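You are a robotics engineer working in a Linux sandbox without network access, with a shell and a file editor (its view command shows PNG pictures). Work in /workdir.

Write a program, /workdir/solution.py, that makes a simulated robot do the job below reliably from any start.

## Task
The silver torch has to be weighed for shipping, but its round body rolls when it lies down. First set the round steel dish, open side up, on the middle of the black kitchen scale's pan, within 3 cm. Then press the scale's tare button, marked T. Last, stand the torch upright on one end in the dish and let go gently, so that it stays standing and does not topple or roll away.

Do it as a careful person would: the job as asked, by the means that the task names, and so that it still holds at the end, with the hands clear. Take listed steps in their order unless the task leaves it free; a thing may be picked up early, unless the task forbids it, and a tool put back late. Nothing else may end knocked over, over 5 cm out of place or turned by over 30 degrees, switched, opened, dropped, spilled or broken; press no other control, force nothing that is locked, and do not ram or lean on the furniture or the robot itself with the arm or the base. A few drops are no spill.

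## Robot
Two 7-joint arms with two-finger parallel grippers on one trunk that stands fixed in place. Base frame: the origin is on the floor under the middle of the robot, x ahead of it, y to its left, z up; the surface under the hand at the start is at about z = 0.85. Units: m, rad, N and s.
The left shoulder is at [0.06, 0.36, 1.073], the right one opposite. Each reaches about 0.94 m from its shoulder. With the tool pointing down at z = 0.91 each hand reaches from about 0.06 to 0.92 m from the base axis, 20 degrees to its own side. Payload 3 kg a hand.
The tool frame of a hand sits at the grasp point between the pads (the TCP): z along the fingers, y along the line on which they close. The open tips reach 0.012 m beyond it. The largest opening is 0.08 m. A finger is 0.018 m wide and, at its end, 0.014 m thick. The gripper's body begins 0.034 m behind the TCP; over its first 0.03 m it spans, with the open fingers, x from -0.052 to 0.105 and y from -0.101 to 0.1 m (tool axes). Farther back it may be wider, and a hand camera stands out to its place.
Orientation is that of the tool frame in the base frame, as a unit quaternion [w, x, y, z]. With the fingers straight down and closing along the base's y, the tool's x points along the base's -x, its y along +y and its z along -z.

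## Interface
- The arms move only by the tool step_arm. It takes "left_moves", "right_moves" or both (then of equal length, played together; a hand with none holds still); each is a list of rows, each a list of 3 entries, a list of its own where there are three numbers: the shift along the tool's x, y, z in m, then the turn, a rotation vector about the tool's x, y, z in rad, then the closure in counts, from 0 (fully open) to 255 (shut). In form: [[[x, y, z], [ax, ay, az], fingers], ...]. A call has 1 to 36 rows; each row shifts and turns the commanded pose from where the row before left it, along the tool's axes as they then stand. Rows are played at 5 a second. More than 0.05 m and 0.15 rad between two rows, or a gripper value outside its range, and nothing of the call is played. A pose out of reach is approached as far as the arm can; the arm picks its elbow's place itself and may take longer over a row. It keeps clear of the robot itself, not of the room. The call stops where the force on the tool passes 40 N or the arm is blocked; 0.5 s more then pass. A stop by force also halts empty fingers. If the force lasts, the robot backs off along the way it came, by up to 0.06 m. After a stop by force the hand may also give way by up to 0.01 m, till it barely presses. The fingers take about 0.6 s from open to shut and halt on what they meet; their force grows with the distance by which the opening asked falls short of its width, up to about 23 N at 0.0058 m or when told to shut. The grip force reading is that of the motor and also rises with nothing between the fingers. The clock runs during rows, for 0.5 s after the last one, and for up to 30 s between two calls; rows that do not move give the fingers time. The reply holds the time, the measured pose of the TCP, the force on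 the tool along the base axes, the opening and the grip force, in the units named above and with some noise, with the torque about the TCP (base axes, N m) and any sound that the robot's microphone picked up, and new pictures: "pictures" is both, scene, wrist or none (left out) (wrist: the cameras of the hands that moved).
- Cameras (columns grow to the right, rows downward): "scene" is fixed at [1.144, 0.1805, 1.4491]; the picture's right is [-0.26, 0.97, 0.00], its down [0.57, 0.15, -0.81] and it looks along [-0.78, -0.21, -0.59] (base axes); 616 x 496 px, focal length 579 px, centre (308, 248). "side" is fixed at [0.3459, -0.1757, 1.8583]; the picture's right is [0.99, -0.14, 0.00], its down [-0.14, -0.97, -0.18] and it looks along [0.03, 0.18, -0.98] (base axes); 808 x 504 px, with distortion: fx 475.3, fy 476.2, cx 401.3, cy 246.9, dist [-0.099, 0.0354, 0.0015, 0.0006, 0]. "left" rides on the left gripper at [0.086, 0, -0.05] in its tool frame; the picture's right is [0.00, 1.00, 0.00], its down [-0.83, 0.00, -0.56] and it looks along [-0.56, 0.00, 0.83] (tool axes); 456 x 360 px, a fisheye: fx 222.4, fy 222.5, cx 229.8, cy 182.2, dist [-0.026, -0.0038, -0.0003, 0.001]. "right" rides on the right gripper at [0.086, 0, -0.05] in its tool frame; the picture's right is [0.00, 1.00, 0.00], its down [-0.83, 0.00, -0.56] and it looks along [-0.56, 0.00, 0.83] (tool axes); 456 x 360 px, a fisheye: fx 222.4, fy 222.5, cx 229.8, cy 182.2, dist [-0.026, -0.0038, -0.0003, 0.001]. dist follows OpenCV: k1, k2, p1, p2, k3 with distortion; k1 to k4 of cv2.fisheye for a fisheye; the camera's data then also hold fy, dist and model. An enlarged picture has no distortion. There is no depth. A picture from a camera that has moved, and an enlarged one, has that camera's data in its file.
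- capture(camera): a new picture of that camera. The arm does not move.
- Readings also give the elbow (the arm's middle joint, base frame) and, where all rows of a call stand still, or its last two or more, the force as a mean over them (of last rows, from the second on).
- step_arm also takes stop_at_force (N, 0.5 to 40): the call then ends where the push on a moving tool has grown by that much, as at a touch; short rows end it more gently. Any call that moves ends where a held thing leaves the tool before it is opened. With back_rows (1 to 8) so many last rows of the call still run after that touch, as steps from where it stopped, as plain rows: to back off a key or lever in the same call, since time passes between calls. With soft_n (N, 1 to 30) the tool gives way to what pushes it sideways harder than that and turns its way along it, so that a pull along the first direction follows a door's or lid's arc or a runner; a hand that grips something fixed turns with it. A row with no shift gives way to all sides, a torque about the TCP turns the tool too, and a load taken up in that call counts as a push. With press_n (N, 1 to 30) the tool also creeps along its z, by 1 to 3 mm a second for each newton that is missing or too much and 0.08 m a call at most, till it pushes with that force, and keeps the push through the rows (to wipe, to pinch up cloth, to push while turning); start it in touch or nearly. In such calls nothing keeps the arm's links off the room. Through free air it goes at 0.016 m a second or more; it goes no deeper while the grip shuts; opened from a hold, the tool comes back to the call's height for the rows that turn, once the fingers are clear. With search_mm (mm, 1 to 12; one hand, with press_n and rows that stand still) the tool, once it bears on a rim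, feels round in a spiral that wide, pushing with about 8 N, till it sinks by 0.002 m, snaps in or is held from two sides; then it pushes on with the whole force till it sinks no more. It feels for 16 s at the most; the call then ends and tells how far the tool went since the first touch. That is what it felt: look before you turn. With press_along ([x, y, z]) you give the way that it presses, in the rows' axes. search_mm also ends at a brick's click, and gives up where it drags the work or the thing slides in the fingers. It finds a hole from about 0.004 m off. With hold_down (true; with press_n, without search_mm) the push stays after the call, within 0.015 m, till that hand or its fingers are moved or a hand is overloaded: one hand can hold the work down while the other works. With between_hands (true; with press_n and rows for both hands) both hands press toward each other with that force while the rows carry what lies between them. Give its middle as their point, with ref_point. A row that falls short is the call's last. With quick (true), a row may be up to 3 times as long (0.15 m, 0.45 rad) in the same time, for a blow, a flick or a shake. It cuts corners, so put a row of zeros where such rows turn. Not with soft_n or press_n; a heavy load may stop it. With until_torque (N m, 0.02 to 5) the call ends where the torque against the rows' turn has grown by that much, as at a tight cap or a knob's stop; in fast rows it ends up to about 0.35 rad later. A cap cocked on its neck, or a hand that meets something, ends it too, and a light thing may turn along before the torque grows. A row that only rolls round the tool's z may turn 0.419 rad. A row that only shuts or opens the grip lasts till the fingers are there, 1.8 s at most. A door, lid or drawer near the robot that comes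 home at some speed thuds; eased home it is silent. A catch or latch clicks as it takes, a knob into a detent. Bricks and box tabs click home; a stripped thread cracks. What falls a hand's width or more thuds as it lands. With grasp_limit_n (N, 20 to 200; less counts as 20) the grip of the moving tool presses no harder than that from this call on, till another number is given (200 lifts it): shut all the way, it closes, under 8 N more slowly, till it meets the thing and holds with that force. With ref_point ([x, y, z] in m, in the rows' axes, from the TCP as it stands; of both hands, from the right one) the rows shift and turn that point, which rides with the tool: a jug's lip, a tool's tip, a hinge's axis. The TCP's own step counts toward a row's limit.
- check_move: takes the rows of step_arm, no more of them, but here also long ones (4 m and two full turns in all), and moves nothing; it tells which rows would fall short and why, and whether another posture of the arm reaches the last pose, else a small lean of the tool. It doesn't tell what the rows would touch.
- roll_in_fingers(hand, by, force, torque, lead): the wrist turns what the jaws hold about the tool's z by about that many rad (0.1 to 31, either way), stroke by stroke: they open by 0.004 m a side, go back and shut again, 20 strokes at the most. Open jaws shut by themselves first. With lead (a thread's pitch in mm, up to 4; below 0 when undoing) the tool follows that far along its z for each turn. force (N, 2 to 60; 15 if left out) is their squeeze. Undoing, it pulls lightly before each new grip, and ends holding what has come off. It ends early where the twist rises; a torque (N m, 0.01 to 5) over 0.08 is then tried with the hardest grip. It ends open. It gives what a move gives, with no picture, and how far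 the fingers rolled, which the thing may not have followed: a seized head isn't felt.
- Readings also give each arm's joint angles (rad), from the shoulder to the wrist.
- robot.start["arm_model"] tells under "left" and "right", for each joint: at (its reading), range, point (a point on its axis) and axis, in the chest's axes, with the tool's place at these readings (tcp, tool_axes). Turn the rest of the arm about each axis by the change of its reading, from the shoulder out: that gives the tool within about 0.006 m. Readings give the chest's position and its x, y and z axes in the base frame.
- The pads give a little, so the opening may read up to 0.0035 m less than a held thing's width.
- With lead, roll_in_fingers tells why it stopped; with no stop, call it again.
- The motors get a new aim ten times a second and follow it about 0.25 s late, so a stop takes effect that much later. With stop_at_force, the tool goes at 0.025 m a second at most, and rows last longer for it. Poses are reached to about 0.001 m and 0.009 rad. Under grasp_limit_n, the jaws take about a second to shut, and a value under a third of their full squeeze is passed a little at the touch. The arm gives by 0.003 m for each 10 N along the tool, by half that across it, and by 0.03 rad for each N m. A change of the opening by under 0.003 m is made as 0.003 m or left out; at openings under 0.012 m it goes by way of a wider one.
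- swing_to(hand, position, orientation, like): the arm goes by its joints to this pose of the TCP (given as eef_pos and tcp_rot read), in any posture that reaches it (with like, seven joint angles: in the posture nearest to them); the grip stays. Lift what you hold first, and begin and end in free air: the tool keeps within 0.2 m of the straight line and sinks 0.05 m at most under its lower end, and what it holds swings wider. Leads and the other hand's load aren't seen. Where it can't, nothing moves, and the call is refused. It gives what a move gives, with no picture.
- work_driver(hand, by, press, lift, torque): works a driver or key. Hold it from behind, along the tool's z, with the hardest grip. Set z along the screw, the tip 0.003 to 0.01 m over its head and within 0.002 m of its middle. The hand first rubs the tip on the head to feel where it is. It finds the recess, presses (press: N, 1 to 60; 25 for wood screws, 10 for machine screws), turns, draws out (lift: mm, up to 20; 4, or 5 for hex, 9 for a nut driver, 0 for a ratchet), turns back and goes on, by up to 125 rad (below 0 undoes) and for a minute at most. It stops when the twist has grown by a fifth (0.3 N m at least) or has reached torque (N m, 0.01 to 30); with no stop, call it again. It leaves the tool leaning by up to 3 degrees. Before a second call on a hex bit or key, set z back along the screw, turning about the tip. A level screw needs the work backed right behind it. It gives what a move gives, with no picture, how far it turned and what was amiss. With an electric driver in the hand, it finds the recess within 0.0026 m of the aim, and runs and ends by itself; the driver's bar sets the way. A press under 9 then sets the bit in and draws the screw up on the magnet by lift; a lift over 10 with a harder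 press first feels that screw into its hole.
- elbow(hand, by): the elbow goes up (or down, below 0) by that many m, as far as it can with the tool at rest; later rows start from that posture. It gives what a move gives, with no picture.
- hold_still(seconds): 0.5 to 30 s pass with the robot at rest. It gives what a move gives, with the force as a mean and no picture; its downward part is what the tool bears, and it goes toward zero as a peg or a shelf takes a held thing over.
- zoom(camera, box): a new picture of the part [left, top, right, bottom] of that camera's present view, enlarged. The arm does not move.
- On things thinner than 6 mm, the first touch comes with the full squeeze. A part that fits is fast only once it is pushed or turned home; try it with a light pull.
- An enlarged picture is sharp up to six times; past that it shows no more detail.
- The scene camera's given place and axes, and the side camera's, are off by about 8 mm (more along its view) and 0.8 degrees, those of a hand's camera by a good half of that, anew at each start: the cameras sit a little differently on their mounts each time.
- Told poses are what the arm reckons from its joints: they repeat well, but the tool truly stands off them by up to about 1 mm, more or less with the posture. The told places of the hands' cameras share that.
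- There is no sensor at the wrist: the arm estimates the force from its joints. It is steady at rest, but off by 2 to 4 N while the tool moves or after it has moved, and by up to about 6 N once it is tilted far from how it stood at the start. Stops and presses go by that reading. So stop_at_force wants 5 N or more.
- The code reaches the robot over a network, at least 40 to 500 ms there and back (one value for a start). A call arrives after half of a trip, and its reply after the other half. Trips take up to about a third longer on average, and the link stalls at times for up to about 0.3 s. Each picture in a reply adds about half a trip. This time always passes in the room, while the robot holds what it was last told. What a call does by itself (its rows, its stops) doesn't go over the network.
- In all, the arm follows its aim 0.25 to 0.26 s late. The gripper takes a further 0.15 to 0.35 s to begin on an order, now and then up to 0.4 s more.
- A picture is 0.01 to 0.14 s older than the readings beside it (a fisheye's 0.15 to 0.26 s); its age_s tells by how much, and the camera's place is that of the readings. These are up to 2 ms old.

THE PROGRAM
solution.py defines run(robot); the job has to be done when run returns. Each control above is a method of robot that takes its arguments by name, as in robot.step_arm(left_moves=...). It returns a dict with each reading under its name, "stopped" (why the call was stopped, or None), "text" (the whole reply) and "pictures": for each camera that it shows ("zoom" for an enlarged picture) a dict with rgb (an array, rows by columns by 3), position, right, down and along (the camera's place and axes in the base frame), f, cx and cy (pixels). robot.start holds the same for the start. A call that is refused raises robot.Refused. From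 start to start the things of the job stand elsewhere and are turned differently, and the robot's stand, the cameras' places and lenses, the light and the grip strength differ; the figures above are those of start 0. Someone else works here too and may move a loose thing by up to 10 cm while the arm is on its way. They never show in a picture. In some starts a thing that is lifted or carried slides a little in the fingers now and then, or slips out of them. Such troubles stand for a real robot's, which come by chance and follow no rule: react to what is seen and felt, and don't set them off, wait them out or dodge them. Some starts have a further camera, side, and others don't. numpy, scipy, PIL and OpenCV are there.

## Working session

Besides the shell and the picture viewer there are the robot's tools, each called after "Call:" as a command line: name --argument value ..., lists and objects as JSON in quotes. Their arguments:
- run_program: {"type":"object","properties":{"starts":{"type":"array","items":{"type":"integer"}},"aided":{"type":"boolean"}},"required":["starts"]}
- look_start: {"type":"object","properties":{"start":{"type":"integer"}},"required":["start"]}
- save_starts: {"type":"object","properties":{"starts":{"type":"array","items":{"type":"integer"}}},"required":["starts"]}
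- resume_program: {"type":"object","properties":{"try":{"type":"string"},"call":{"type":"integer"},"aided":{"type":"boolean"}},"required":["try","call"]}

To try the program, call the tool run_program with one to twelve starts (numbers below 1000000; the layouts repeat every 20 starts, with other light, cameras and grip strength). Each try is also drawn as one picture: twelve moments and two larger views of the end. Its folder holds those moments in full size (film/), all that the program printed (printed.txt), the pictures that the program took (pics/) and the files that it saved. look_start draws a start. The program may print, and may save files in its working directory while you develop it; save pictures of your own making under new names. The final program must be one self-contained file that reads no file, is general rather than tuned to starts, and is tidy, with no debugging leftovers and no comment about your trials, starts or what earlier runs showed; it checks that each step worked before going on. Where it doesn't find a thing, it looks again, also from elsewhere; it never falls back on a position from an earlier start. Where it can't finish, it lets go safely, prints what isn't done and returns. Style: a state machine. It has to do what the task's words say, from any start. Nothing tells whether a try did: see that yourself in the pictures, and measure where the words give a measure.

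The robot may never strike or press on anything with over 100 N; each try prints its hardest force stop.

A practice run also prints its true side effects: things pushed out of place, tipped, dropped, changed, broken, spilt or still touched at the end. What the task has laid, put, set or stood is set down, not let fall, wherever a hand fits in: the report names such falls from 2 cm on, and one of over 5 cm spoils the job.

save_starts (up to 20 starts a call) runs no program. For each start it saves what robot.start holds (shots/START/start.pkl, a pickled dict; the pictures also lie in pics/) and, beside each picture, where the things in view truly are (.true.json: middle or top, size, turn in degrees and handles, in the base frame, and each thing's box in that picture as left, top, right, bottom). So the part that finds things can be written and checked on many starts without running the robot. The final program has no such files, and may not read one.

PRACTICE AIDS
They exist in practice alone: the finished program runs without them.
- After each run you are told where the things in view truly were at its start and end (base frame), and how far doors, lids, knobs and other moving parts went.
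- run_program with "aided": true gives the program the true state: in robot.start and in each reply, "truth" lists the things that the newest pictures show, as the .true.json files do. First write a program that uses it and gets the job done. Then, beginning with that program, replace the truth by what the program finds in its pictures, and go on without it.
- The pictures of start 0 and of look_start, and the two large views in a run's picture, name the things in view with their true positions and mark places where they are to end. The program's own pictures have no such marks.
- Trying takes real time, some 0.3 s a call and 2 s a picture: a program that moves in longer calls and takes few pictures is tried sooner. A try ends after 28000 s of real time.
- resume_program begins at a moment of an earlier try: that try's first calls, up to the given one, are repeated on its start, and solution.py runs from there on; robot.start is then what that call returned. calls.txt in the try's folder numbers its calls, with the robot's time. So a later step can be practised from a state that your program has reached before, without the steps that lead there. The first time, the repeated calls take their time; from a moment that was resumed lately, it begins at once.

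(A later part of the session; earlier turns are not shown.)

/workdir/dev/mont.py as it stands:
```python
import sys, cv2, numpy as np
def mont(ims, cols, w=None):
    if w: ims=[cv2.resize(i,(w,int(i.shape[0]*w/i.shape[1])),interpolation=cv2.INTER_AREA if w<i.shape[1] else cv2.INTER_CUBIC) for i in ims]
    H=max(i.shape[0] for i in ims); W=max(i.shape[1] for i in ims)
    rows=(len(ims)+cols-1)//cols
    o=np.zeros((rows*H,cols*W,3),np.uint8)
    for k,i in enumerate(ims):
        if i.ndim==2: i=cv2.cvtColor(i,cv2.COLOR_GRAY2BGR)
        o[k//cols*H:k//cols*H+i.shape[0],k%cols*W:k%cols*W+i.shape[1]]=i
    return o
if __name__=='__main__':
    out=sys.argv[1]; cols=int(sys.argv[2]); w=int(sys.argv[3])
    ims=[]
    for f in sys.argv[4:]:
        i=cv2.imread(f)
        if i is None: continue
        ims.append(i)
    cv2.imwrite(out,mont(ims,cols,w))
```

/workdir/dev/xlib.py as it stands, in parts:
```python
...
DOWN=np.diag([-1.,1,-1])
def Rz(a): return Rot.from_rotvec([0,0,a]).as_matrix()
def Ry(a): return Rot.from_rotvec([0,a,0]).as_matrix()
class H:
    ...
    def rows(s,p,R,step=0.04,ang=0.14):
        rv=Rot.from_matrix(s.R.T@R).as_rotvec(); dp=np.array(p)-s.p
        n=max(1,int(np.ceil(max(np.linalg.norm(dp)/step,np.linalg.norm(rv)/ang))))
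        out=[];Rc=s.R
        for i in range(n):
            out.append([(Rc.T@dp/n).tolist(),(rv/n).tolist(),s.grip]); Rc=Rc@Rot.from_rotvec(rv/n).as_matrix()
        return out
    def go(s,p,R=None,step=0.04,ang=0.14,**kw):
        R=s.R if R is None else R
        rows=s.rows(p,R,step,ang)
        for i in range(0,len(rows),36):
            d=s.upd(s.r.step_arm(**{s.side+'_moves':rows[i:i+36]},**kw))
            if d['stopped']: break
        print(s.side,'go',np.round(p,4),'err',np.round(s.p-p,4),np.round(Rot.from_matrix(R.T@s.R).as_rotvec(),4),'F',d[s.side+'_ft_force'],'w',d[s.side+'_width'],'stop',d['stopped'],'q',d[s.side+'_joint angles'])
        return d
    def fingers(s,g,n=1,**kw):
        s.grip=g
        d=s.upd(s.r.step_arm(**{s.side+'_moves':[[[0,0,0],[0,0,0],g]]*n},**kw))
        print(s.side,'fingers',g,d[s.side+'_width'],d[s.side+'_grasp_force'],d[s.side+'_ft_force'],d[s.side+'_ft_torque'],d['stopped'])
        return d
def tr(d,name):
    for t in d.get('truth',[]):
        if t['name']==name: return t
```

Call:
run_program --starts '[4,11,13]' --aided true

```text
start 4: the program ran to its end; ended at 123 s after 84 calls; force stops 0; side effects: none; picture: runs/004_start4/film.png
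truly, at the start (base frame, m): steel parts dish middle [0.457, 0.1, 0.871], turned -131.0 degrees; kitchen scale pan top [0.728, 0.181, 0.868], turned -87.0 degrees; kitchen scale tare button middle [0.627, 0.12, 0.869], slid to -0.0 (shut 0.0, open 0.002); torch middle [0.483, -0.161, 0.872], turned -2.0 degrees; parts dish top [0.457, 0.1, 0.864], turned -131.0 degrees; lid middle [0.64, -0.41, 1.06], turned -70.0 degrees; water bottle middle [0.64, -0.41, 0.956], turned -70.0 degrees; pen middle [0.69, 0.32, 0.855], turned -10.0 degrees; index card middle [0.63, -0.27, 0.851], turned -85.0 degrees; grey laptop right key middle [0.725, 0.473, 0.873], slid to -0.0 (shut 0.0, open 0.002); demo flyer middle [0.485, 0.57, 0.85], its own corners [[0.401, 0.473, 0.85], [0.548, 0.458, 0.85], [0.57, 0.667, 0.85], [0.423, 0.682, 0.85]], 100% lying open; ink pad middle [0.69, -0.09, 0.858], turned -94.0 degrees; kitchen scale middle [0.71, 0.18, 0.859], turned -87.0 degrees; grey laptop down key middle [0.725, 0.491, 0.873], slid to -0.0 (shut 0.0, open 0.002); grey laptop end key middle [0.743, 0.473, 0.873], slid to -0.0 (shut 0.0, open 0.002); grey laptop up key middle [0.724, 0.509, 0.873], slid to -0.0 (shut 0.0, open 0.002)
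truly, at the end (base frame, m): steel parts dish middle [0.457, 0.1, 0.871], turned -131.0 degrees; kitchen scale pan top [0.728, 0.181, 0.868], turned -87.0 degrees; kitchen scale tare button middle [0.627, 0.12, 0.869], slid to -0.0 (shut 0.0, open 0.002); torch middle [0.475, -0.142, 0.872], turned -7.0 degrees; parts dish top [0.457, 0.1, 0.864], turned -131.0 degrees; index card middle [0.63, -0.27, 0.851], turned -85.0 degrees; ink pad middle [0.69, -0.09, 0.858], turned -94.0 degrees; rubber stamp middle [0.63, 0.01, 0.889], turned -82.0 degrees; pen middle [0.69, 0.32, 0.855], turned -10.0 degrees; water bottle middle [0.64, -0.41, 0.956], turned -70.0 degrees; lid middle [0.64, -0.41, 1.06], turned -70.0 degrees; grey laptop right key middle [0.725, 0.473, 0.873], slid to -0.0 (shut 0.0, open 0.002); demo flyer middle [0.485, 0.57, 0.85], its own corners [[0.401, 0.473, 0.85], [0.548, 0.458, 0.85], [0.57, 0.667, 0.85], [0.423, 0.682, 0.85]], 100% lying open; kitchen scale middle [0.71, 0.18, 0.859], turned -87.0 degrees; grey laptop down key middle [0.725, 0.491, 0.873], slid to -0.0 (shut 0.0, open 0.002); grey laptop end key middle [0.743, 0.473, 0.873], slid to -0.0 (shut 0.0, open 0.002)
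truly, parts that move: kitchen scale tare button slides from 0 (shut) to 2 (open) mm: -0 at the start, -0 to -0 on the way, -0 at the end; grey laptop right key slides from 0 (shut) to 2 (open) mm: -0 at the start, -0 to -0 on the way, -0 at the end; grey laptop down key slides from 0 (shut) to 2 (open) mm: -0 at the start, -0 to -0 on the way, -0 at the end; grey laptop end key slides from 0 (shut) to 2 (open) mm: -0 at the start, -0 to -0 on the way, -0 at the end; grey laptop up key slides from 0 (shut) to 2 (open) mm: -0 at the start, -0 to -0 on the way, -0 at the end; grey laptop pgdn key slides from 0 (shut) to 2 (open) mm: -0 at the start, -0 to -0 on the way, -0 at the end
(0, -0.007, 0.0293, 17.0, 'ok', ([0.483, -0.16, 0.872], -2.0, 0))
(1, 0.0, 0.0293, 30.6, 'ok', ([0.485, -0.158, 0.872], -3.0, 0))
(2, 0.003, 0.0294, 44.4, 'ok', ([0.484, -0.157, 0.872], -3.0, 0))
(3, -0.007, 0.0295, 52.3, 'slip leg 0 z=0.069 t=1.4 []', ([0.479, -0.152, 0.872], -3.0, 0))
(4, 0.0, 0.0293, 60.5, 'slip leg 0 z=0.061 t=1.4 []', ([0.478, -0.151, 0.872], -5.0, 0))
(5, 0.003, 0.0295, 73.9, 'ok', ([0.479, -0.149, 0.872], -6.0, 0))
(6, -0.007, 0.0294, 81.6, 'slip leg 0 z=0.063 t=1.3 []', ([0.476, -0.148, 0.872], -6.0, 0))
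(7, 0.0, 0.0293, 95.2, 'ok', ([0.476, -0.147, 0.872], -7.0, 0))
(8, 0.003, 0.0295, 109.2, 'ok', ([0.475, -0.144, 0.872], -7.0, 0))
(9, -0.007, 0.0294, 123.2, 'ok', ([0.475, -0.142, 0.872], -7.0, 0))

start 11: the program ran to its end; ended at 150 s after 86 calls; force stops 0; side effects: none; picture: runs/004_start11/film.png
truly, at the start (base frame, m): steel parts dish middle [0.389, 0.084, 0.871], turned 90.0 degrees; kitchen scale pan top [0.678, 0.181, 0.868], turned -87.0 degrees; kitchen scale tare button middle [0.577, 0.12, 0.869], slid to -0.0 (shut 0.0, open 0.002); torch middle [0.44, -0.209, 0.872], turned 77.0 degrees; parts dish top [0.389, 0.084, 0.864], turned 90.0 degrees; lid middle [0.59, -0.41, 1.06], turned -70.0 degrees; pen middle [0.64, 0.32, 0.855], turned -10.0 degrees; kitchen scale middle [0.66, 0.18, 0.859], turned -87.0 degrees; water bottle middle [0.59, -0.41, 0.956], turned -70.0 degrees; index card middle [0.58, -0.27, 0.851], turned -85.0 degrees; grey laptop right key middle [0.675, 0.473, 0.873], slid to -0.0 (shut 0.0, open 0.002); ink pad middle [0.64, -0.09, 0.858], turned -94.0 degrees; rubber stamp middle [0.58, 0.01, 0.889], turned -82.0 degrees; grey laptop end key middle [0.693, 0.473, 0.873], slid to -0.0 (shut 0.0, open 0.002); grey laptop down key middle [0.675, 0.491, 0.873], slid to -0.0 (shut 0.0, open 0.002); grey laptop pgdn key middle [0.71, 0.473, 0.873], slid to -0.0 (shut 0.0, open 0.002)
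truly, at the end (base frame, m): steel parts dish middle [0.389, 0.084, 0.871], turned 90.0 degrees; kitchen scale pan top [0.678, 0.181, 0.868], turned -87.0 degrees; kitchen scale tare button middle [0.577, 0.12, 0.869], slid to -0.0 (shut 0.0, open 0.002); torch middle [0.376, -0.182, 0.867], turned 65.0 degrees; parts dish top [0.389, 0.084, 0.864], turned 90.0 degrees; index card middle [0.58, -0.27, 0.851], turned -85.0 degrees; ink pad middle [0.64, -0.09, 0.858], turned -94.0 degrees; pen middle [0.64, 0.32, 0.855], turned -10.0 degrees; rubber stamp middle [0.58, 0.01, 0.889], turned -82.0 degrees; water bottle middle [0.59, -0.41, 0.956], turned -70.0 degrees; kitchen scale middle [0.66, 0.18, 0.859], turned -87.0 degrees; lid middle [0.59, -0.41, 1.06], turned -70.0 degrees; grey laptop right key middle [0.675, 0.473, 0.873], slid to -0.0 (shut 0.0, open 0.002); grey laptop end key middle [0.693, 0.473, 0.873], slid to -0.0 (shut 0.0, open 0.002); grey laptop down key middle [0.675, 0.491, 0.873], slid to -0.0 (shut 0.0, open 0.002); grey laptop pgdn key middle [0.71, 0.473, 0.873], slid to -0.0 (shut 0.0, open 0.002)
truly, parts that move: kitchen scale tare button slides from 0 (shut) to 2 (open) mm: -0 at the start, -0 to -0 on the way, -0 at the end; grey laptop right key slides from 0 (shut) to 2 (open) mm: -0 at the start, -0 to -0 on the way, -0 at the end; grey laptop end key slides from 0 (shut) to 2 (open) mm: -0 at the start, -0 to -0 on the way, -0 at the end; grey laptop down key slides from 0 (shut) to 2 (open) mm: -0 at the start, -0 to -0 on the way, -0 at the end; grey laptop pgdn key slides from 0 (shut) to 2 (open) mm: -0 at the start, -0 to -0 on the way, -0 at the end
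(0, -0.007, 0.0293, 17.8, 'slip leg 2 z=0.120 t=5.3 []', ([0.425, -0.19, 0.872], 67.0, 0))
(1, 0.0, 0.0293, 34.0, 'ok', ([0.423, -0.189, 0.872], 67.0, 0))
(2, 0.003, 0.0293, 49.8, 'ok', ([0.421, -0.189, 0.872], 67.0, 0))
(3, -0.007, 0.0293, 65.9, 'ok', ([0.42, -0.189, 0.872], 67.0, 0))
(4, 0.0, 0.0293, 81.5, 'ok', ([0.42, -0.189, 0.872], 66.0, 0))
(5, 0.003, 0.0295, 97.5, 'ok', ([0.419, -0.189, 0.872], 66.0, 0))
(6, -0.007, 0.0293, 107.5, 'slip leg 0 z=0.068 t=1.5 []', ([0.415, -0.191, 0.872], 66.0, 0))
(7, 0.0, 0.0293, 123.7, 'ok', ([0.415, -0.191, 0.872], 66.0, 0))
(8, 0.003, 0.0295, 139.4, 'ok', ([0.414, -0.191, 0.872], 66.0, 0))
(9, -0.007, 0.0293, 149.6, 'slip leg 0 z=0.096 t=2.0 []', ([0.376, -0.182, 0.867], 65.0, 108))

start 13: the program ran to its end; ended at 149 s after 88 calls; force stops 2, the hardest at 40 N; side effects: none; picture: runs/004_start13/film.png
truly, at the start (base frame, m): steel parts dish middle [0.391, 0.077, 0.871], turned -112.0 degrees; kitchen scale pan top [0.678, 0.081, 0.868], turned -87.0 degrees; kitchen scale tare button middle [0.577, 0.02, 0.869], slid to -0.0 (shut 0.0, open 0.002); torch middle [0.469, -0.224, 0.872], turned -71.0 degrees; parts dish top [0.391, 0.077, 0.864], turned -112.0 degrees; pen middle [0.64, 0.22, 0.855], turned -10.0 degrees; rubber stamp middle [0.58, -0.09, 0.889], turned -82.0 degrees; grey laptop right key middle [0.675, 0.373, 0.873], slid to -0.0 (shut 0.0, open 0.002); ink pad middle [0.64, -0.19, 0.858], turned -94.0 degrees; grey laptop end key middle [0.693, 0.373, 0.873], slid to -0.0 (shut 0.0, open 0.002); grey laptop down key middle [0.675, 0.391, 0.873], slid to -0.0 (shut 0.0, open 0.002); grey laptop pgdn key middle [0.71, 0.373, 0.873], slid to -0.0 (shut 0.0, open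 0.002); grey laptop up key middle [0.674, 0.409, 0.873], slid to -0.0 (shut 0.0, open 0.002); kitchen scale middle [0.66, 0.08, 0.859], turned -87.0 degrees; grey laptop pgup key middle [0.728, 0.373, 0.873], slid to -0.0 (shut 0.0, open 0.002); grey laptop shift key middle [0.692, 0.407, 0.873], slid to -0.0 (shut 0.0, open 0.002)
truly, at the end (base frame, m): steel parts dish middle [0.391, 0.077, 0.871], turned -112.0 degrees; kitchen scale pan top [0.678, 0.081, 0.868], turned -87.0 degrees; kitchen scale tare button middle [0.577, 0.02, 0.869], slid to -0.0 (shut 0.0, open 0.002); torch middle [0.382, -0.165, 0.866], turned -83.0 degrees; parts dish top [0.391, 0.077, 0.864], turned -112.0 degrees; rubber stamp middle [0.58, -0.09, 0.889], turned -82.0 degrees; ink pad middle [0.64, -0.19, 0.858], turned -94.0 degrees; pen middle [0.64, 0.22, 0.855], turned -10.0 degrees; index card middle [0.58, -0.37, 0.851], turned -85.0 degrees; grey laptop right key middle [0.675, 0.373, 0.873], slid to -0.0 (shut 0.0, open 0.002); grey laptop end key middle [0.693, 0.373, 0.873], slid to -0.0 (shut 0.0, open 0.002); grey laptop down key middle [0.675, 0.391, 0.873], slid to -0.0 (shut 0.0, open 0.002); grey laptop pgdn key middle [0.71, 0.373, 0.873], slid to -0.0 (shut 0.0, open 0.002); grey laptop up key middle [0.674, 0.409, 0.873], slid to -0.0 (shut 0.0, open 0.002); kitchen scale middle [0.66, 0.08, 0.859], turned -87.0 degrees; grey laptop pgup key middle [0.728, 0.373, 0.873], slid to -0.0 (shut 0.0, open 0.002)
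truly, parts that move: kitchen scale tare button slides from 0 (shut) to 2 (open) mm: -0 at the start, -0 to -0 on the way, -0 at the end; grey laptop right key slides from 0 (shut) to 2 (open) mm: -0 at the start, -0 to -0 on the way, -0 at the end; grey laptop end key slides from 0 (shut) to 2 (open) mm: -0 at the start, -0 to -0 on the way, -0 at the end; grey laptop down key slides from 0 (shut) to 2 (open) mm: -0 at the start, -0 to -0 on the way, -0 at the end; grey laptop pgdn key slides from 0 (shut) to 2 (open) mm: -0 at the start, -0 to -0 on the way, -0 at the end; grey laptop up key slides from 0 (shut) to 2 (open) mm: -0 at the start, -0 to -0 on the way, -0 at the end; grey laptop pgup key slides from 0 (shut) to 2 (open) mm: -0 at the start, -0 to -0 on the way, -0 at the end; grey laptop shift key slides from 0 (shut) to 2 (open) mm: -0 at the start, -0 to -0 on the way, -0 at the end
(0, -0.007, 0.029, 19.2, 'ok', ([0.469, -0.224, 0.872], -71.0, 0))
(1, 0.0, 0.029, 34.4, 'ok', ([0.469, -0.223, 0.872], -71.0, 0))
(2, 0.003, 0.0294, 49.3, 'ok', ([0.469, -0.223, 0.872], -72.0, 0))
(3, -0.007, 0.029, 65.4, 'ok', ([0.469, -0.224, 0.872], -72.0, 0))
(4, 0.0, 0.029, 80.4, 'ok', ([0.469, -0.224, 0.872], -72.0, 0))
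(5, 0.003, 0.029, 95.3, 'ok', ([0.469, -0.223, 0.872], -72.0, 0))
(6, -0.007, 0.029, 111.1, 'ok', ([0.469, -0.223, 0.872], -72.0, 0))
(7, 0.0, 0.029, 123.0, "slip leg 1 z=0.121 t=4.0 ['heard: thud']", ([0.44, -0.16, 0.872], -72.0, 0))
(8, 0.003, 0.0294, 132.4, 'slip leg 0 z=0.117 t=1.9 []', ([0.38, -0.164, 0.866], -82.0, 143))
(9, -0.007, 0.0294, 148.9, 'ok', ([0.382, -0.165, 0.866], -83.0, 143))
```

```bash
cd /workdir; python3 dev/mont.py dev/m1.png 3 500 runs/004_start{4,11,13}/pics/001_zoom.png runs/004_start{4,11,13}/pics/002_zoom.png; python3 dev/mont.py dev/m2.png 3 456 runs/003_start4/pics/{037,038,043}_left.png
```

```text
(no output)
```

View /workdir/dev/m1.png

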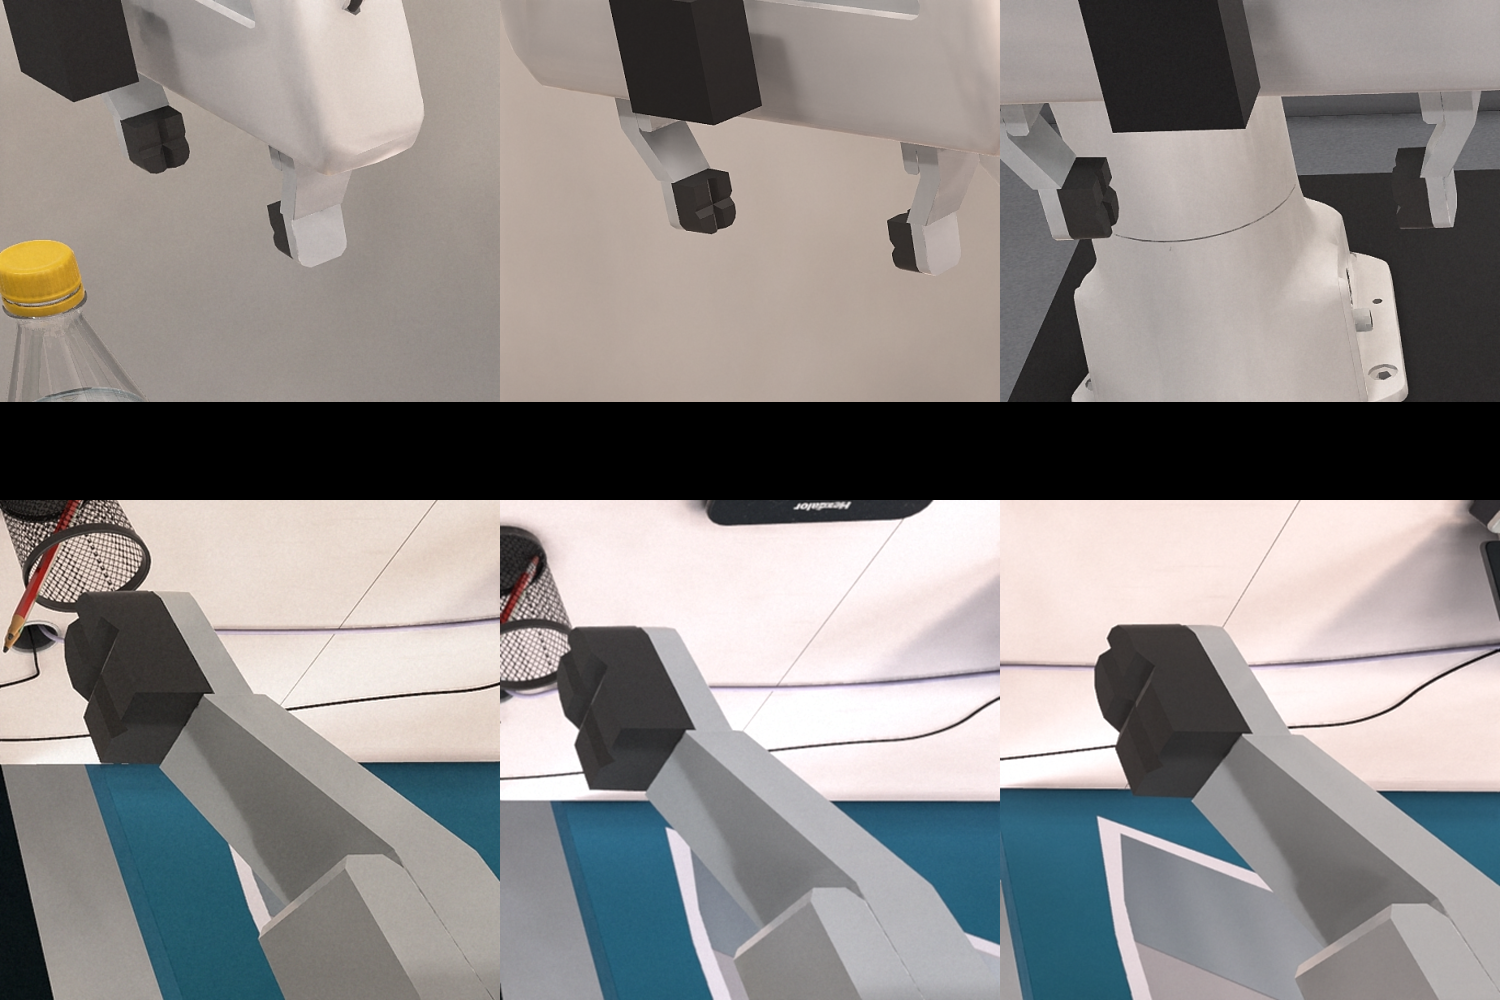

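View /workdir/dev/m2.png

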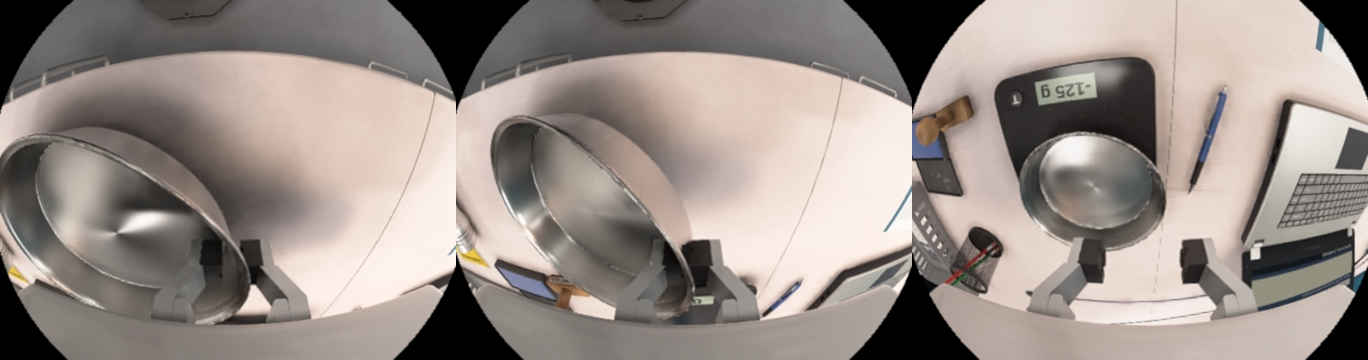

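```bash
cd /workdir; cat > dev/cam.py <<'E'
import json, numpy as np, cv2
def load(path):
    d=json.load(open(path[:-4]+'.json'))
    for k in ('position','right','down','along','dist'):
        if k in d: d[k]=np.array(d[k],float)
    d['rgb']=cv2.imread(path)[:,:,::-1].copy()
    return d
def project(c,P):
    v=np.asarray(P)-c['position']
    x,y,z=v@c['right'],v@c['down'],v@c['along']
    m=c.get('model')
    if m=='fisheye':
        r=np.hypot(x,y)+1e-9; t=np.arctan2(r,z); k=c['dist']; t2=t*t
        s=t*(1+t2*(k[0]+t2*(k[1]+t2*(k[2]+t2*k[3]))))/r; a,b=x*s,y*s
    else:
        a,b=x/z,y/z
        if m=='radial':
            k=c['dist']; r2=a*a+b*b; g=1+r2*(k[0]+r2*(k[1]+r2*k[4]))
            a,b=a*g+2*k[2]*a*b+k[3]*(r2+2*a*a), b*g+k[2]*(r2+2*b*b)+2*k[3]*a*b
    return np.stack([c['cx']+c['f']*a,c['cy']+c.get('fy',c['f'])*b],-1)
def ortho(c,org,ex,ey,nx,ny,res):
    i,j=np.meshgrid(np.arange(nx)-nx/2,np.arange(ny)-ny/2)
    P=np.asarray(org)+res*(i[...,None]*np.asarray(ex)+j[...,None]*np.asarray(ey))
    uv=project(c,P).astype(np.float32)
    return cv2.remap(c['rgb'],uv[...,0],uv[...,1],cv2.INTER_CUBIC)
def grid(im,res,step=0.01):
    im=im.copy(); H,W=im.shape[:2]; n=step/res
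    for k in range(-20,21):
        x=int(round(W/2+k*n)); y=int(round(H/2+k*n)); col=(255,0,0) if k%5==0 else (0,160,255)
        if 0<=x<W: im[::4,x]=col
        if 0<=y<H: im[y,::4]=col
    return im
E
cat > /tmp/a.py <<'E'
import sys; sys.path.insert(0,'/workdir/dev')
from cam import *; from mont import mont
r='/workdir/runs/002_start0/pics/'
c=load(r+'006_left.png')
a=grid(ortho(c,[.385,.198,.892],[0,1,0],[1,0,0],640,640,.00028),.00028)
b=grid(ortho(c,[.385,.198,.864],[0,1,0],[1,0,0],640,640,.00028),.00028)
c=load(r+'005_zoom.png'); y=np.radians(64); h=np.array([np.cos(y),np.sin(y),0]); n=np.array([-h[1],h[0],0])
t=grid(ortho(c,[.412,-.292,.869],h+[0,0,.035],-n,640,220,.0003),.0003)
c=load(r+'003_zoom.png'); y=np.radians(3); h=np.array([np.cos(y),np.sin(y),0]); n=np.array([-h[1],h[0],0])
s=grid(ortho(c,np.array([.66,.18,.868])-.07*h,-n,-h,640,420,.0003),.0003)
cv2.imwrite('/workdir/dev/m1.png',np.hstack([a,b,np.vstack([t,s])])[:,:,::-1])
E
python3 /tmp/a.py
```

```text
(no output)
```

View /workdir/dev/m1.png

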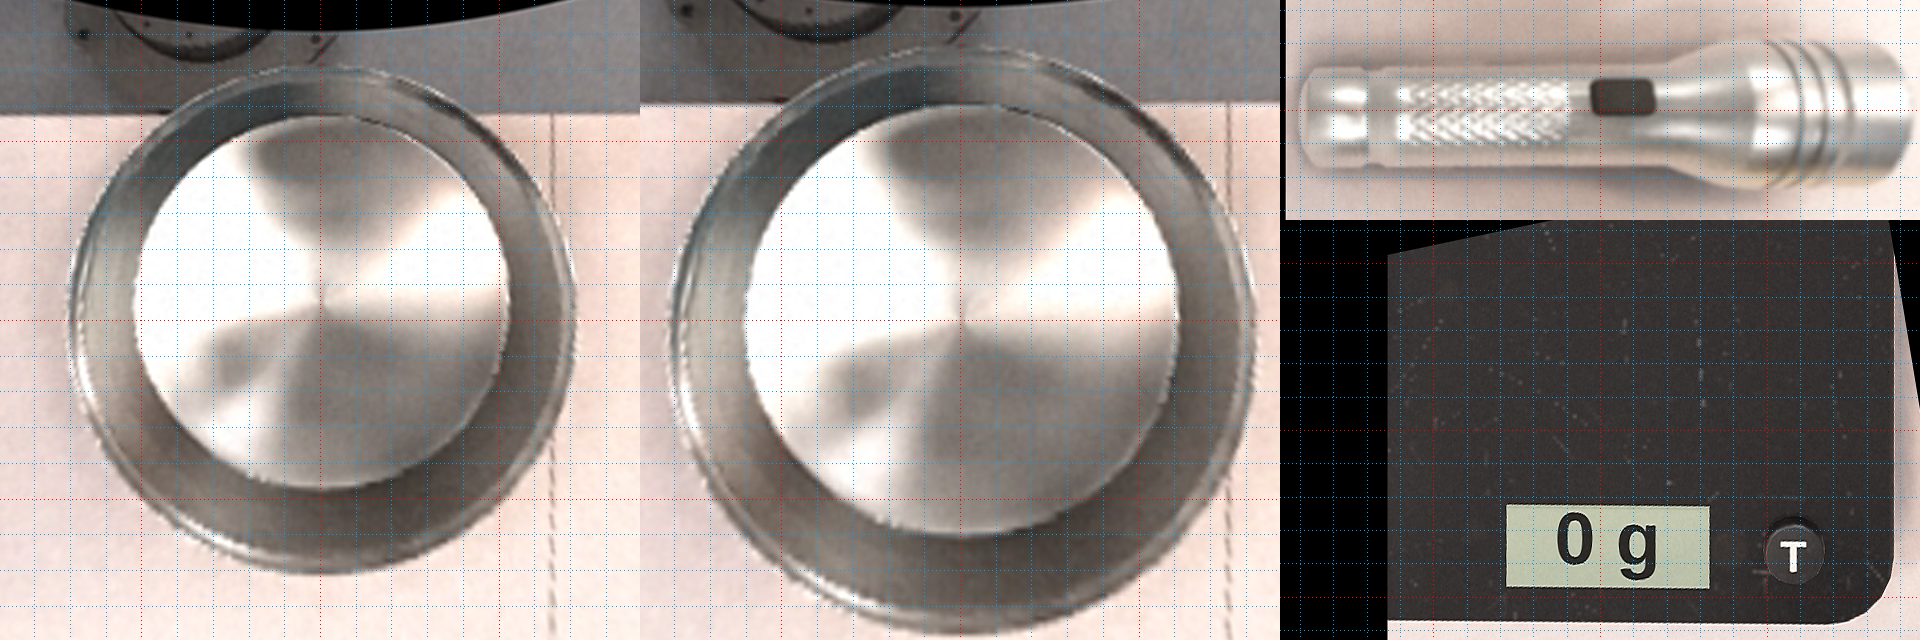

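```bash
cd /workdir; cat > solution.py <<'E'
import sys; sys.path.insert(0,'/workdir/dev')
from xlib import *
def brief(d,n):
    t=tr(d,n); print('   truth',n, t and (t['centre'],t['yaw'],t['tilt'],t['foot_top_z'])); return t
def Rx(a): return Rot.from_rotvec([a,0,0]).as_matrix()
def run(robot):
    s=robot.start
    L=H(robot,'left'); R=H(robot,'right')
    dish=np.array(tr(s,'steel parts dish')['centre']); to=tr(s,'torch'); 
    sc=np.array(tr(s,'kitchen scale pan')['top']); bt=np.array(tr(s,'kitchen scale tare button')['centre'])
    R.go([0.45,-0.3,1.15],DOWN)
    Rd=Rx(-np.radians(18))@DOWN
    for k in range(4):
        L.grip=130
        d=L.go(dish+[0.03,0.069,0.09],Rd,pictures='wrist'); dish=np.array(brief(d,'steel parts dish')['centre'])
        g=dish+[0,0.066,0.010]
        L.go(g-0.04*Rd[:,2],Rd)
        L.go(g,Rd,step=0.005,stop_at_force=8)
        d=L.fingers(255,pictures='wrist'); brief(d,'steel parts dish')
        d=L.go(g+[0,0,0.04],Rd,step=0.02,pictures='wrist'); brief(d,'steel parts dish')
        if d['stopped']: L.fingers(130); dish=np.array(tr(d,'steel parts dish')['centre']); L.go(L.p+[0,0,.05]); continue
        g2=sc+[0,0.066,0.031]
        d=L.go(g2+[0,0,0.022],Rd,step=0.03,pictures='wrist');brief(d,'steel parts dish')
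        if d['stopped']: L.fingers(130); dish=np.array(tr(d,'steel parts dish')['centre']); L.go(L.p+[0,0,.05]); continue
        break
    d=L.go(g2+[0,0,-0.005],Rd,step=0.002,stop_at_force=5,pictures='wrist');brief(d,'steel parts dish')
    L.fingers(130)
    L.go(L.p-0.05*Rd[:,2],Rd,step=0.02)
    L.grip=255
    d=L.go(bt+[0,0,0.1],DOWN,step=0.03,pictures='wrist');brief(d,'steel parts dish')
    L.go(bt+[0,0,0.024],DOWN,step=0.02)
    d=L.go(bt+[0,0,0.005],DOWN,step=0.001,stop_at_force=5,pictures='wrist'); print(d['text'][-200:]); print(tr(d,'kitchen scale tare button'))
    d=L.go(bt+[0.02,0.03,0.1],DOWN,step=0.02,pictures='wrist')
    L.go([0.5,0.48,1.15],Rz(-np.pi/3)@DOWN,pictures='wrist')
    for k in range(4):
        tc=np.array(to['centre']); yaw=np.radians(to['yaw'])
        if yaw<-1.9: yaw+=2*np.pi
        Rt=Rz(yaw)@DOWN; R.grip=60
        if k==0: R.go(tc+[0,0,0.2],Rz(yaw/2)@DOWN)
        d=R.go(tc+[0,0,0.08],Rt,pictures='wrist'); to=brief(d,'torch')
        tc=np.array(to['centre']); yaw=np.radians(to['yaw']);Rt=Rz(yaw)@DOWN
        if yaw<-1.9: yaw+=2*np.pi
        g=tc-0.012*np.array([np.cos(yaw),np.sin(yaw),0]); g[2]=0.869
        R.go(g+[0,0,0.04],Rt)
        R.go(g,Rt,step=0.01,stop_at_force=8)
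        R.fingers(255)
        st=np.array([sc[0]-0.24,sc[1]-0.15,0.91]); beta=np.radians(15); ye=np.pi+beta
        legs=[(g+[0,0,0.04],Rt),((g+st)/2+[0,0,.02],Rz((yaw+ye)/2)@DOWN),(st,Rz(ye)@DOWN),(st+[0,0,0.06],Rz(ye)@Ry(np.pi/4)@DOWN),(st+[0,0,0.11],Rz(ye)@Ry(np.pi/2)@DOWN),(np.r_[sc[:2],1.02],Rz(ye)@Ry(np.pi/2)@DOWN)]
        if k==0:
            p0,R0=R.p,R.R; rows=[]
            for p,Q in legs: rows+=R.rows(p,Q,9,9); R.p,R.R=p,Q
            R.p,R.R=p0,R0
            c=robot.check_move(right_moves=rows); print({k:v for k,v in c.items() if k!='truth'})
        for p,Q in legs:
            d=R.go(p,Q)
            if d['stopped']: break
        d=robot.capture(camera='right'); 
        if R.d['stopped']:
            R.fingers(0); d=R.go(R.p+[0,0,0.1],pictures='both'); to=brief(d,'torch'); continue
        break
    brief(d,'torch'); robot.capture(camera='left'); robot.capture(camera='scene')
    d=R.go(R.p-[0,0,0.03],Q,step=0.01)
    d=R.go(R.p-[0,0,0.03],Q,step=0.002,stop_at_force=5,pictures='wrist'); brief(d,'torch')
    R.fingers(0)
    R.go(R.p-0.08*Q[:,2],Q,step=0.015)
    d=R.go(R.p+[0,0,0.1],Q,pictures='both'); brief(d,'torch'); robot.capture(camera='left')
E
```

```text
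(no output)
```

Call:
run_program --starts '[14,7]' --aided true

```text
start 14: the program ran to its end; ended at 71 s after 36 calls; force stops 0; side effects: none; picture: runs/005_start14/film.png
truly, at the start (base frame, m): steel parts dish middle [0.528, 0.193, 0.871], turned -175.0 degrees; kitchen scale pan top [0.778, 0.131, 0.868], turned -87.0 degrees; kitchen scale tare button middle [0.677, 0.07, 0.869], slid to -0.0 (shut 0.0, open 0.002); torch middle [0.474, -0.276, 0.872], turned -133.0 degrees; parts dish top [0.528, 0.193, 0.864], turned -175.0 degrees; rubber stamp middle [0.68, -0.04, 0.889], turned -82.0 degrees; ink pad middle [0.74, -0.14, 0.858], turned -94.0 degrees; index card middle [0.68, -0.32, 0.851], turned -85.0 degrees; demo flyer middle [0.535, 0.52, 0.85], its own corners [[0.451, 0.423, 0.85], [0.598, 0.408, 0.85], [0.62, 0.617, 0.85], [0.473, 0.632, 0.85]], 100% lying open; lid middle [0.69, -0.46, 1.06], turned -70.0 degrees; pen middle [0.74, 0.27, 0.855], turned -10.0 degrees; grey laptop right key middle [0.775, 0.423, 0.873], slid to -0.0 (shut 0.0, open 0.002); grey laptop down key middle [0.775, 0.441, 0.873], slid to -0.0 (shut 0.0, open 0.002); grey laptop up key middle [0.774, 0.459, 0.873], slid to -0.0 (shut 0.0, open 0.002); grey laptop end key middle [0.793, 0.423, 0.873], slid to -0.0 (shut 0.0, open 0.002); grey laptop left key middle [0.774, 0.476, 0.873], slid to -0.0 (shut 0.0, open 0.002)
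truly, at the end (base frame, m): steel parts dish middle [0.772, 0.13, 0.889], turned -180.0 degrees; kitchen scale pan top [0.778, 0.131, 0.868], turned -87.0 degrees; kitchen scale tare button middle [0.677, 0.07, 0.868], slid to 0.0015 (shut 0.0, open 0.002); torch middle [0.673, 0.067, 0.951], turned 26.0 degrees; parts dish top [0.772, 0.13, 0.882], turned -180.0 degrees; rubber stamp middle [0.68, -0.04, 0.889], turned -82.0 degrees; kitchen scale middle [0.76, 0.13, 0.859], turned -87.0 degrees; demo flyer middle [0.535, 0.52, 0.85], its own corners [[0.451, 0.423, 0.85], [0.598, 0.408, 0.85], [0.62, 0.617, 0.85], [0.473, 0.632, 0.85]], 100% lying open; ink pad middle [0.74, -0.14, 0.858], turned -94.0 degrees; pen middle [0.74, 0.27, 0.855], turned -10.0 degrees; grey laptop left key middle [0.774, 0.476, 0.873], slid to -0.0 (shut 0.0, open 0.002); grey laptop ctrl key middle [0.774, 0.494, 0.873], slid to -0.0 (shut 0.0, open 0.002); grey laptop up key middle [0.774, 0.459, 0.873], slid to -0.0 (shut 0.0, open 0.002); grey laptop alt key middle [0.774, 0.512, 0.873], slid to -0.0 (shut 0.0, open 0.002); grey laptop down key middle [0.775, 0.441, 0.873], slid to -0.0 (shut 0.0, open 0.002); grey laptop right key middle [0.775, 0.423, 0.873], slid to -0.0 (shut 0.0, open 0.002)
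truly, parts that move: kitchen scale tare button slides from 0 (shut) to 2 (open) mm: -0 at the start, -0 to 1.5 on the way, 1.5 at the end; grey laptop right key slides from 0 (shut) to 2 (open) mm: -0 at the start, -0 to -0 on the way, -0 at the end; grey laptop down key slides from 0 (shut) to 2 (open) mm: -0 at the start, -0 to -0 on the way, -0 at the end; grey laptop up key slides from 0 (shut) to 2 (open) mm: -0 at the start, -0 to -0 on the way, -0 at the end; grey laptop end key slides from 0 (shut) to 2 (open) mm: -0 at the start, -0 to -0 on the way, -0 at the end; grey laptop left key slides from 0 (shut) to 2 (open) mm: -0 at the start, -0 to -0 on the way, -0 at the end; grey laptop shift key slides from 0 (shut) to 2 (open) mm: -0 at the start, -0 to -0 on the way, -0 at the end; grey laptop ctrl key slides from 0 (shut) to 2 (open) mm: -0 at the start, -0 to -0 on the way, -0 at the end
.06, 0.01, 0.05] None
{'stopped': None, 'text': 'right hand would fall short: row 6 (row 6: joint 1, 5 at its end (1 is at the shoulder); short by 0.107 m and 0.017 rad; another posture of the arm reaches the last pose)', 'right hand would fall short': 'row 6 (row 6: joint 1, 5 at its end (1 is at the shoulder); short by 0.107 m and 0.017 rad; another posture of the arm reaches the last pose)', 'pictures': {}}
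right go [ 0.4822 -0.2672  0.909 ] err [-0.001   0.0007  0.0001] [ 0.0008 -0.0018 -0.0031] F [0.8, 0.1, -2.8] w 0.0291 stop None q [1.473, -0.178, -1.293, 2.611, -0.307, 0.604, -3.526]
right go [ 0.5101 -0.1431  0.9095] err [ 0.0001 -0.0002 -0.0001] [-0.0011  0.0039  0.0026] F [1.1, -0.6, -1.1] w 0.0291 stop None q [2.44, -0.279, -2.009, 2.381, -0.412, 0.677, -2.939]
right go [ 0.538 -0.019  0.91 ] err [-0.0007  0.0002  0.    ] [ 0.0025 -0.0037 -0.003 ] F [1.2, -0.9, -1.8] w 0.0291 stop None q [2.744, -0.656, -2.047, 2.03, -0.744, 0.925, -2.304]
right go [ 0.538 -0.019  0.97 ] err [ 0.0008 -0.0002  0.    ] [-0.002   0.0052 -0.002 ] F [1.3, 0.5, -4.5] w 0.0291 stop None q [2.508, -0.412, -1.883, 2.3, -1.861, 0.531, -1.304]
right go [ 0.538 -0.019  1.02 ] err [-0.0001 -0.0005 -0.0002] [ 0.002  -0.0028  0.0004] F [2.8, 0.1, -6.4] w 0.0291 stop None q [2.543, -0.319, -1.808, 2.51, -2.672, 1.201, -0.522]
right go [0.778 0.131 1.02 ] err [-0.0904 -0.0577  0.0006] [-0.0036 -0.0112  0.0015] F [1.8, 0.3, -5.8] w 0.0291 stop None q [2.855, -0.913, -2.025, 1.901, -2.855, 1.108, -0.948]
   truth torch ([0.685, 0.072, 1.008], 160.0, 90, [0.925, 1.092])
right go [0.6876 0.0733 0.9906] err [-0.0005 -0.0007  0.0242] [-0.0038 -0.0126  0.0017] F [2.2, 0.0, -5.3] w 0.0291 stop None q [2.859, -0.918, -2.032, 1.902, -2.864, 1.115, -0.942]
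right go [0.6871 0.0726 0.9848] err [-0.0012 -0.0017  0.0248] [-0.0122 -0.0242  0.0003] F [3.0, 0.9, -5.8] w 0.0291 stop None q [2.859, -0.922, -2.033, 1.909, -2.852, 1.121, -0.946]
   truth torch ([0.683, 0.07, 0.997], -179.0, 89, [0.913, 1.081])
right fingers 0 0.0798 0.1 [3.0, 1.2, -3.9] [0.23, -0.49, 0.1] None
right go [0.6087 0.0503 1.0096] err [-0.0003  0.0002 -0.0003] [-0.0024 -0.0008  0.0044] F [1.6, -1.0, -3.3] w 0.0798 stop None q [2.747, -0.798, -1.946, 2.201, -2.829, 1.278, -0.859]
right go [0.6084 0.0505 1.1093] err [-0.0006  0.0005 -0.    ] [-0.0036  0.0024 -0.0032] F [2.8, 0.5, -4.4] w 0.0798 stop None q [2.578, -0.665, -1.726, 2.178, -2.667, 1.136, -0.951]
   truth torch ([0.673, 0.067, 0.951], 26.0, 93, [0.866, 1.036])

start 7: the program ran to its end; ended at 80 s after 36 calls; force stops 0; side effects: none; picture: runs/005_start7/film.png
truly, at the start (base frame, m): steel parts dish middle [0.359, 0.132, 0.871], turned 89.0 degrees; kitchen scale pan top [0.628, 0.131, 0.868], turned -87.0 degrees; kitchen scale tare button middle [0.527, 0.07, 0.869], slid to -0.0 (shut 0.0, open 0.002); torch middle [0.342, -0.072, 0.872], turned -79.0 degrees; parts dish top [0.359, 0.132, 0.864], turned 89.0 degrees; grey laptop right key middle [0.625, 0.423, 0.873], slid to -0.0 (shut 0.0, open 0.002); grey laptop down key middle [0.625, 0.441, 0.873], slid to -0.0 (shut 0.0, open 0.002); ink pad middle [0.59, -0.14, 0.858], turned -94.0 degrees; rubber stamp middle [0.53, -0.04, 0.889], turned -82.0 degrees; grey laptop end key middle [0.643, 0.423, 0.873], slid to -0.0 (shut 0.0, open 0.002); grey laptop up key middle [0.624, 0.459, 0.873], slid to -0.0 (shut 0.0, open 0.002); pencil middle [0.773, -0.117, 0.927], turned -90.0 degrees; grey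 laptop pgdn key middle [0.66, 0.423, 0.873], slid to -0.0 (shut 0.0, open 0.002); grey laptop shift key middle [0.642, 0.457, 0.873], slid to -0.0 (shut 0.0, open 0.002); grey laptop left key middle [0.624, 0.476, 0.873], slid to -0.0 (shut 0.0, open 0.002); grey laptop enter key middle [0.66, 0.452, 0.873], slid to -0.0 (shut 0.0, open 0.002)
truly, at the end (base frame, m): steel parts dish middle [0.627, 0.129, 0.889], turned 89.0 degrees; kitchen scale pan top [0.628, 0.131, 0.868], turned -87.0 degrees; kitchen scale tare button middle [0.527, 0.07, 0.869], slid to -0.0 (shut 0.0, open 0.002); torch middle [0.415, -0.001, 0.932], turned 17.0 degrees; parts dish top [0.627, 0.129, 0.882], turned 89.0 degrees; rubber stamp middle [0.53, -0.04, 0.889], turned -82.0 degrees; grey laptop left key middle [0.624, 0.476, 0.873], slid to -0.0 (shut 0.0, open 0.002); grey laptop ctrl key middle [0.624, 0.494, 0.873], slid to -0.0 (shut 0.0, open 0.002); grey laptop up key middle [0.624, 0.459, 0.873], slid to -0.0 (shut 0.0, open 0.002); grey laptop alt key middle [0.624, 0.512, 0.873], slid to -0.0 (shut 0.0, open 0.002); grey laptop down key middle [0.625, 0.441, 0.873], slid to -0.0 (shut 0.0, open 0.002); grey laptop right key middle [0.625, 0.423, 0.873], slid to -0.0 (shut 0.0, open 0.002); grey laptop slash key middle [0.642, 0.49, 0.873], slid to -0.0 (shut 0.0, open 0.002); grey laptop shift key middle [0.642, 0.457, 0.873], slid to -0.0 (shut 0.0, open 0.002); grey laptop stop key middle [0.642, 0.508, 0.873], slid to -0.0 (shut 0.0, open 0.002); grey laptop comma key middle [0.642, 0.526, 0.873], slid to -0.0 (shut 0.0, open 0.002)
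truly, parts that move: kitchen scale tare button slides from 0 (shut) to 2 (open) mm: -0 at the start, -0 to -0 on the way, -0 at the end; grey laptop right key slides from 0 (shut) to 2 (open) mm: -0 at the start, -0 to -0 on the way, -0 at the end; grey laptop down key slides from 0 (shut) to 2 (open) mm: -0 at the start, -0 to -0 on the way, -0 at the end; grey laptop end key slides from 0 (shut) to 2 (open) mm: -0 at the start, -0 to -0 on the way, -0 at the end; grey laptop up key slides from 0 (shut) to 2 (open) mm: -0 at the start, -0 to -0 on the way, -0 at the end; grey laptop pgdn key slides from 0 (shut) to 2 (open) mm: -0 at the start, -0 to -0 on the way, -0 at the end; grey laptop shift key slides from 0 (shut) to 2 (open) mm: -0 at the start, -0 to -0 on the way, -0 at the end; grey laptop left key slides from 0 (shut) to 2 (open) mm: -0 at the start, -0 to -0 on the way, -0 at the end
25 -0.0021] F [0.5, 0.2, 0.9] w 0.061 stop None q [-0.822, -0.072, 1.672, 2.695, 0.168, 0.449, 2.075]
right fingers 255 0.0294 26.0 [0.7, 0.5, 0.9] [-0.13, -0.09, 0.06] None
{'stopped': None, 'text': 'every row is in reach', 'every row is in reach': '', 'pictures': {}}
right go [ 0.3397 -0.0602  0.909 ] err [-0.0003  0.001   0.0004] [0.0007 0.0072 0.005 ] F [1.0, -1.6, -2.6] w 0.0294 stop None q [-0.284, -0.257, 1.166, 2.672, 0.428, 0.611, 1.899]
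right go [ 0.3639 -0.0396  0.9095] err [ 0.0005  0.0001 -0.0006] [-0.0037  0.0025  0.    ] F [0.8, 0.8, -3.7] w 0.0293 stop None q [-0.052, -0.044, 0.871, 2.585, 0.063, 0.588, -0.248]
right go [ 0.388 -0.019  0.91 ] err [-0.0007 -0.0006  0.0013] [-0.0073  0.0091 -0.0011] F [0.0, -0.9, -2.9] w 0.0291 stop None q [-0.033, 0.063, 0.833, 2.489, -0.098, 0.609, -2.525]
right go [ 0.388 -0.019  0.97 ] err [ 0.0004 -0.0009 -0.0008] [ 0.003  -0.0045  0.005 ] F [1.2, -0.3, -2.3] w 0.0291 stop None q [-0.476, -0.588, 1.332, 2.806, -0.454, -0.173, -1.923]
right go [ 0.388 -0.019  1.02 ] err [-0.0006  0.0012  0.0004] [0.0048 0.     0.    ] F [-0.2, -1.3, -0.8] w 0.0291 stop None q [-0.476, -1.656, 1.766, 2.901, 0.145, -0.51, -1.496]
right go [0.628 0.131 1.02 ] err [-0.2102 -0.1309  0.0005] [0.0048 0.     0.    ] F [-0.5, -0.9, -0.8] w 0.0291 stop None q [-0.613, -1.642, 1.752, 2.798, 0.178, -0.543, -1.555]
   truth torch ([0.416, 0.0, 1.009], 17.0, 95, [0.924, 1.094])
right go [4.178e-01 1.000e-04 9.905e-01] err [-0.0006  0.0001  0.0002] [-0.0036  0.     -0.    ] F [-0.5, -1.1, -0.3] w 0.0291 stop None q [-0.593, -1.709, 1.84, 2.78, 0.234, -0.504, -1.497]
right go [4.172e-01 2.000e-04 9.607e-01] err [-0.0031 -0.0017  0.0208] [-0.0066  0.0046  0.0022] F [-0.3, -0.2, -0.8] w 0.0291 stop stopped in row 14 (right hand): the arm was blocked (forearm on something outside); the commanded pose is now the measured one q [-0.581, -1.703, 1.892, 2.777, 0.332, -0.49, -1.552]
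   truth torch ([0.412, -0.002, 0.97], 18.0, 95, [0.885, 1.055])
right fingers 0 0.0799 0.1 [-0.3, -0.2, 1.1] [-0.09, -0.14, -0.08] None
right go [ 0.3367 -0.0221  0.9813] err [ 0.0009 -0.0001  0.0002] [-0.0008  0.0032  0.0024] F [0.5, -0.7, 1.3] w 0.0799 stop None q [-0.23, -1.648, 1.995, 2.946, 0.456, -0.314, -1.593]
right go [ 0.3376 -0.0222  1.0815] err [-0.0003  0.0001  0.0005] [-0.0022 -0.0034 -0.0038] F [-0.1, -1.8, 1.0] w 0.0799 stop None q [-0.225, -1.484, 1.607, 2.997, 0.264, -0.353, -1.831]
   truth torch ([0.415, -0.001, 0.932], 17.0, 93, [0.847, 1.017])
```

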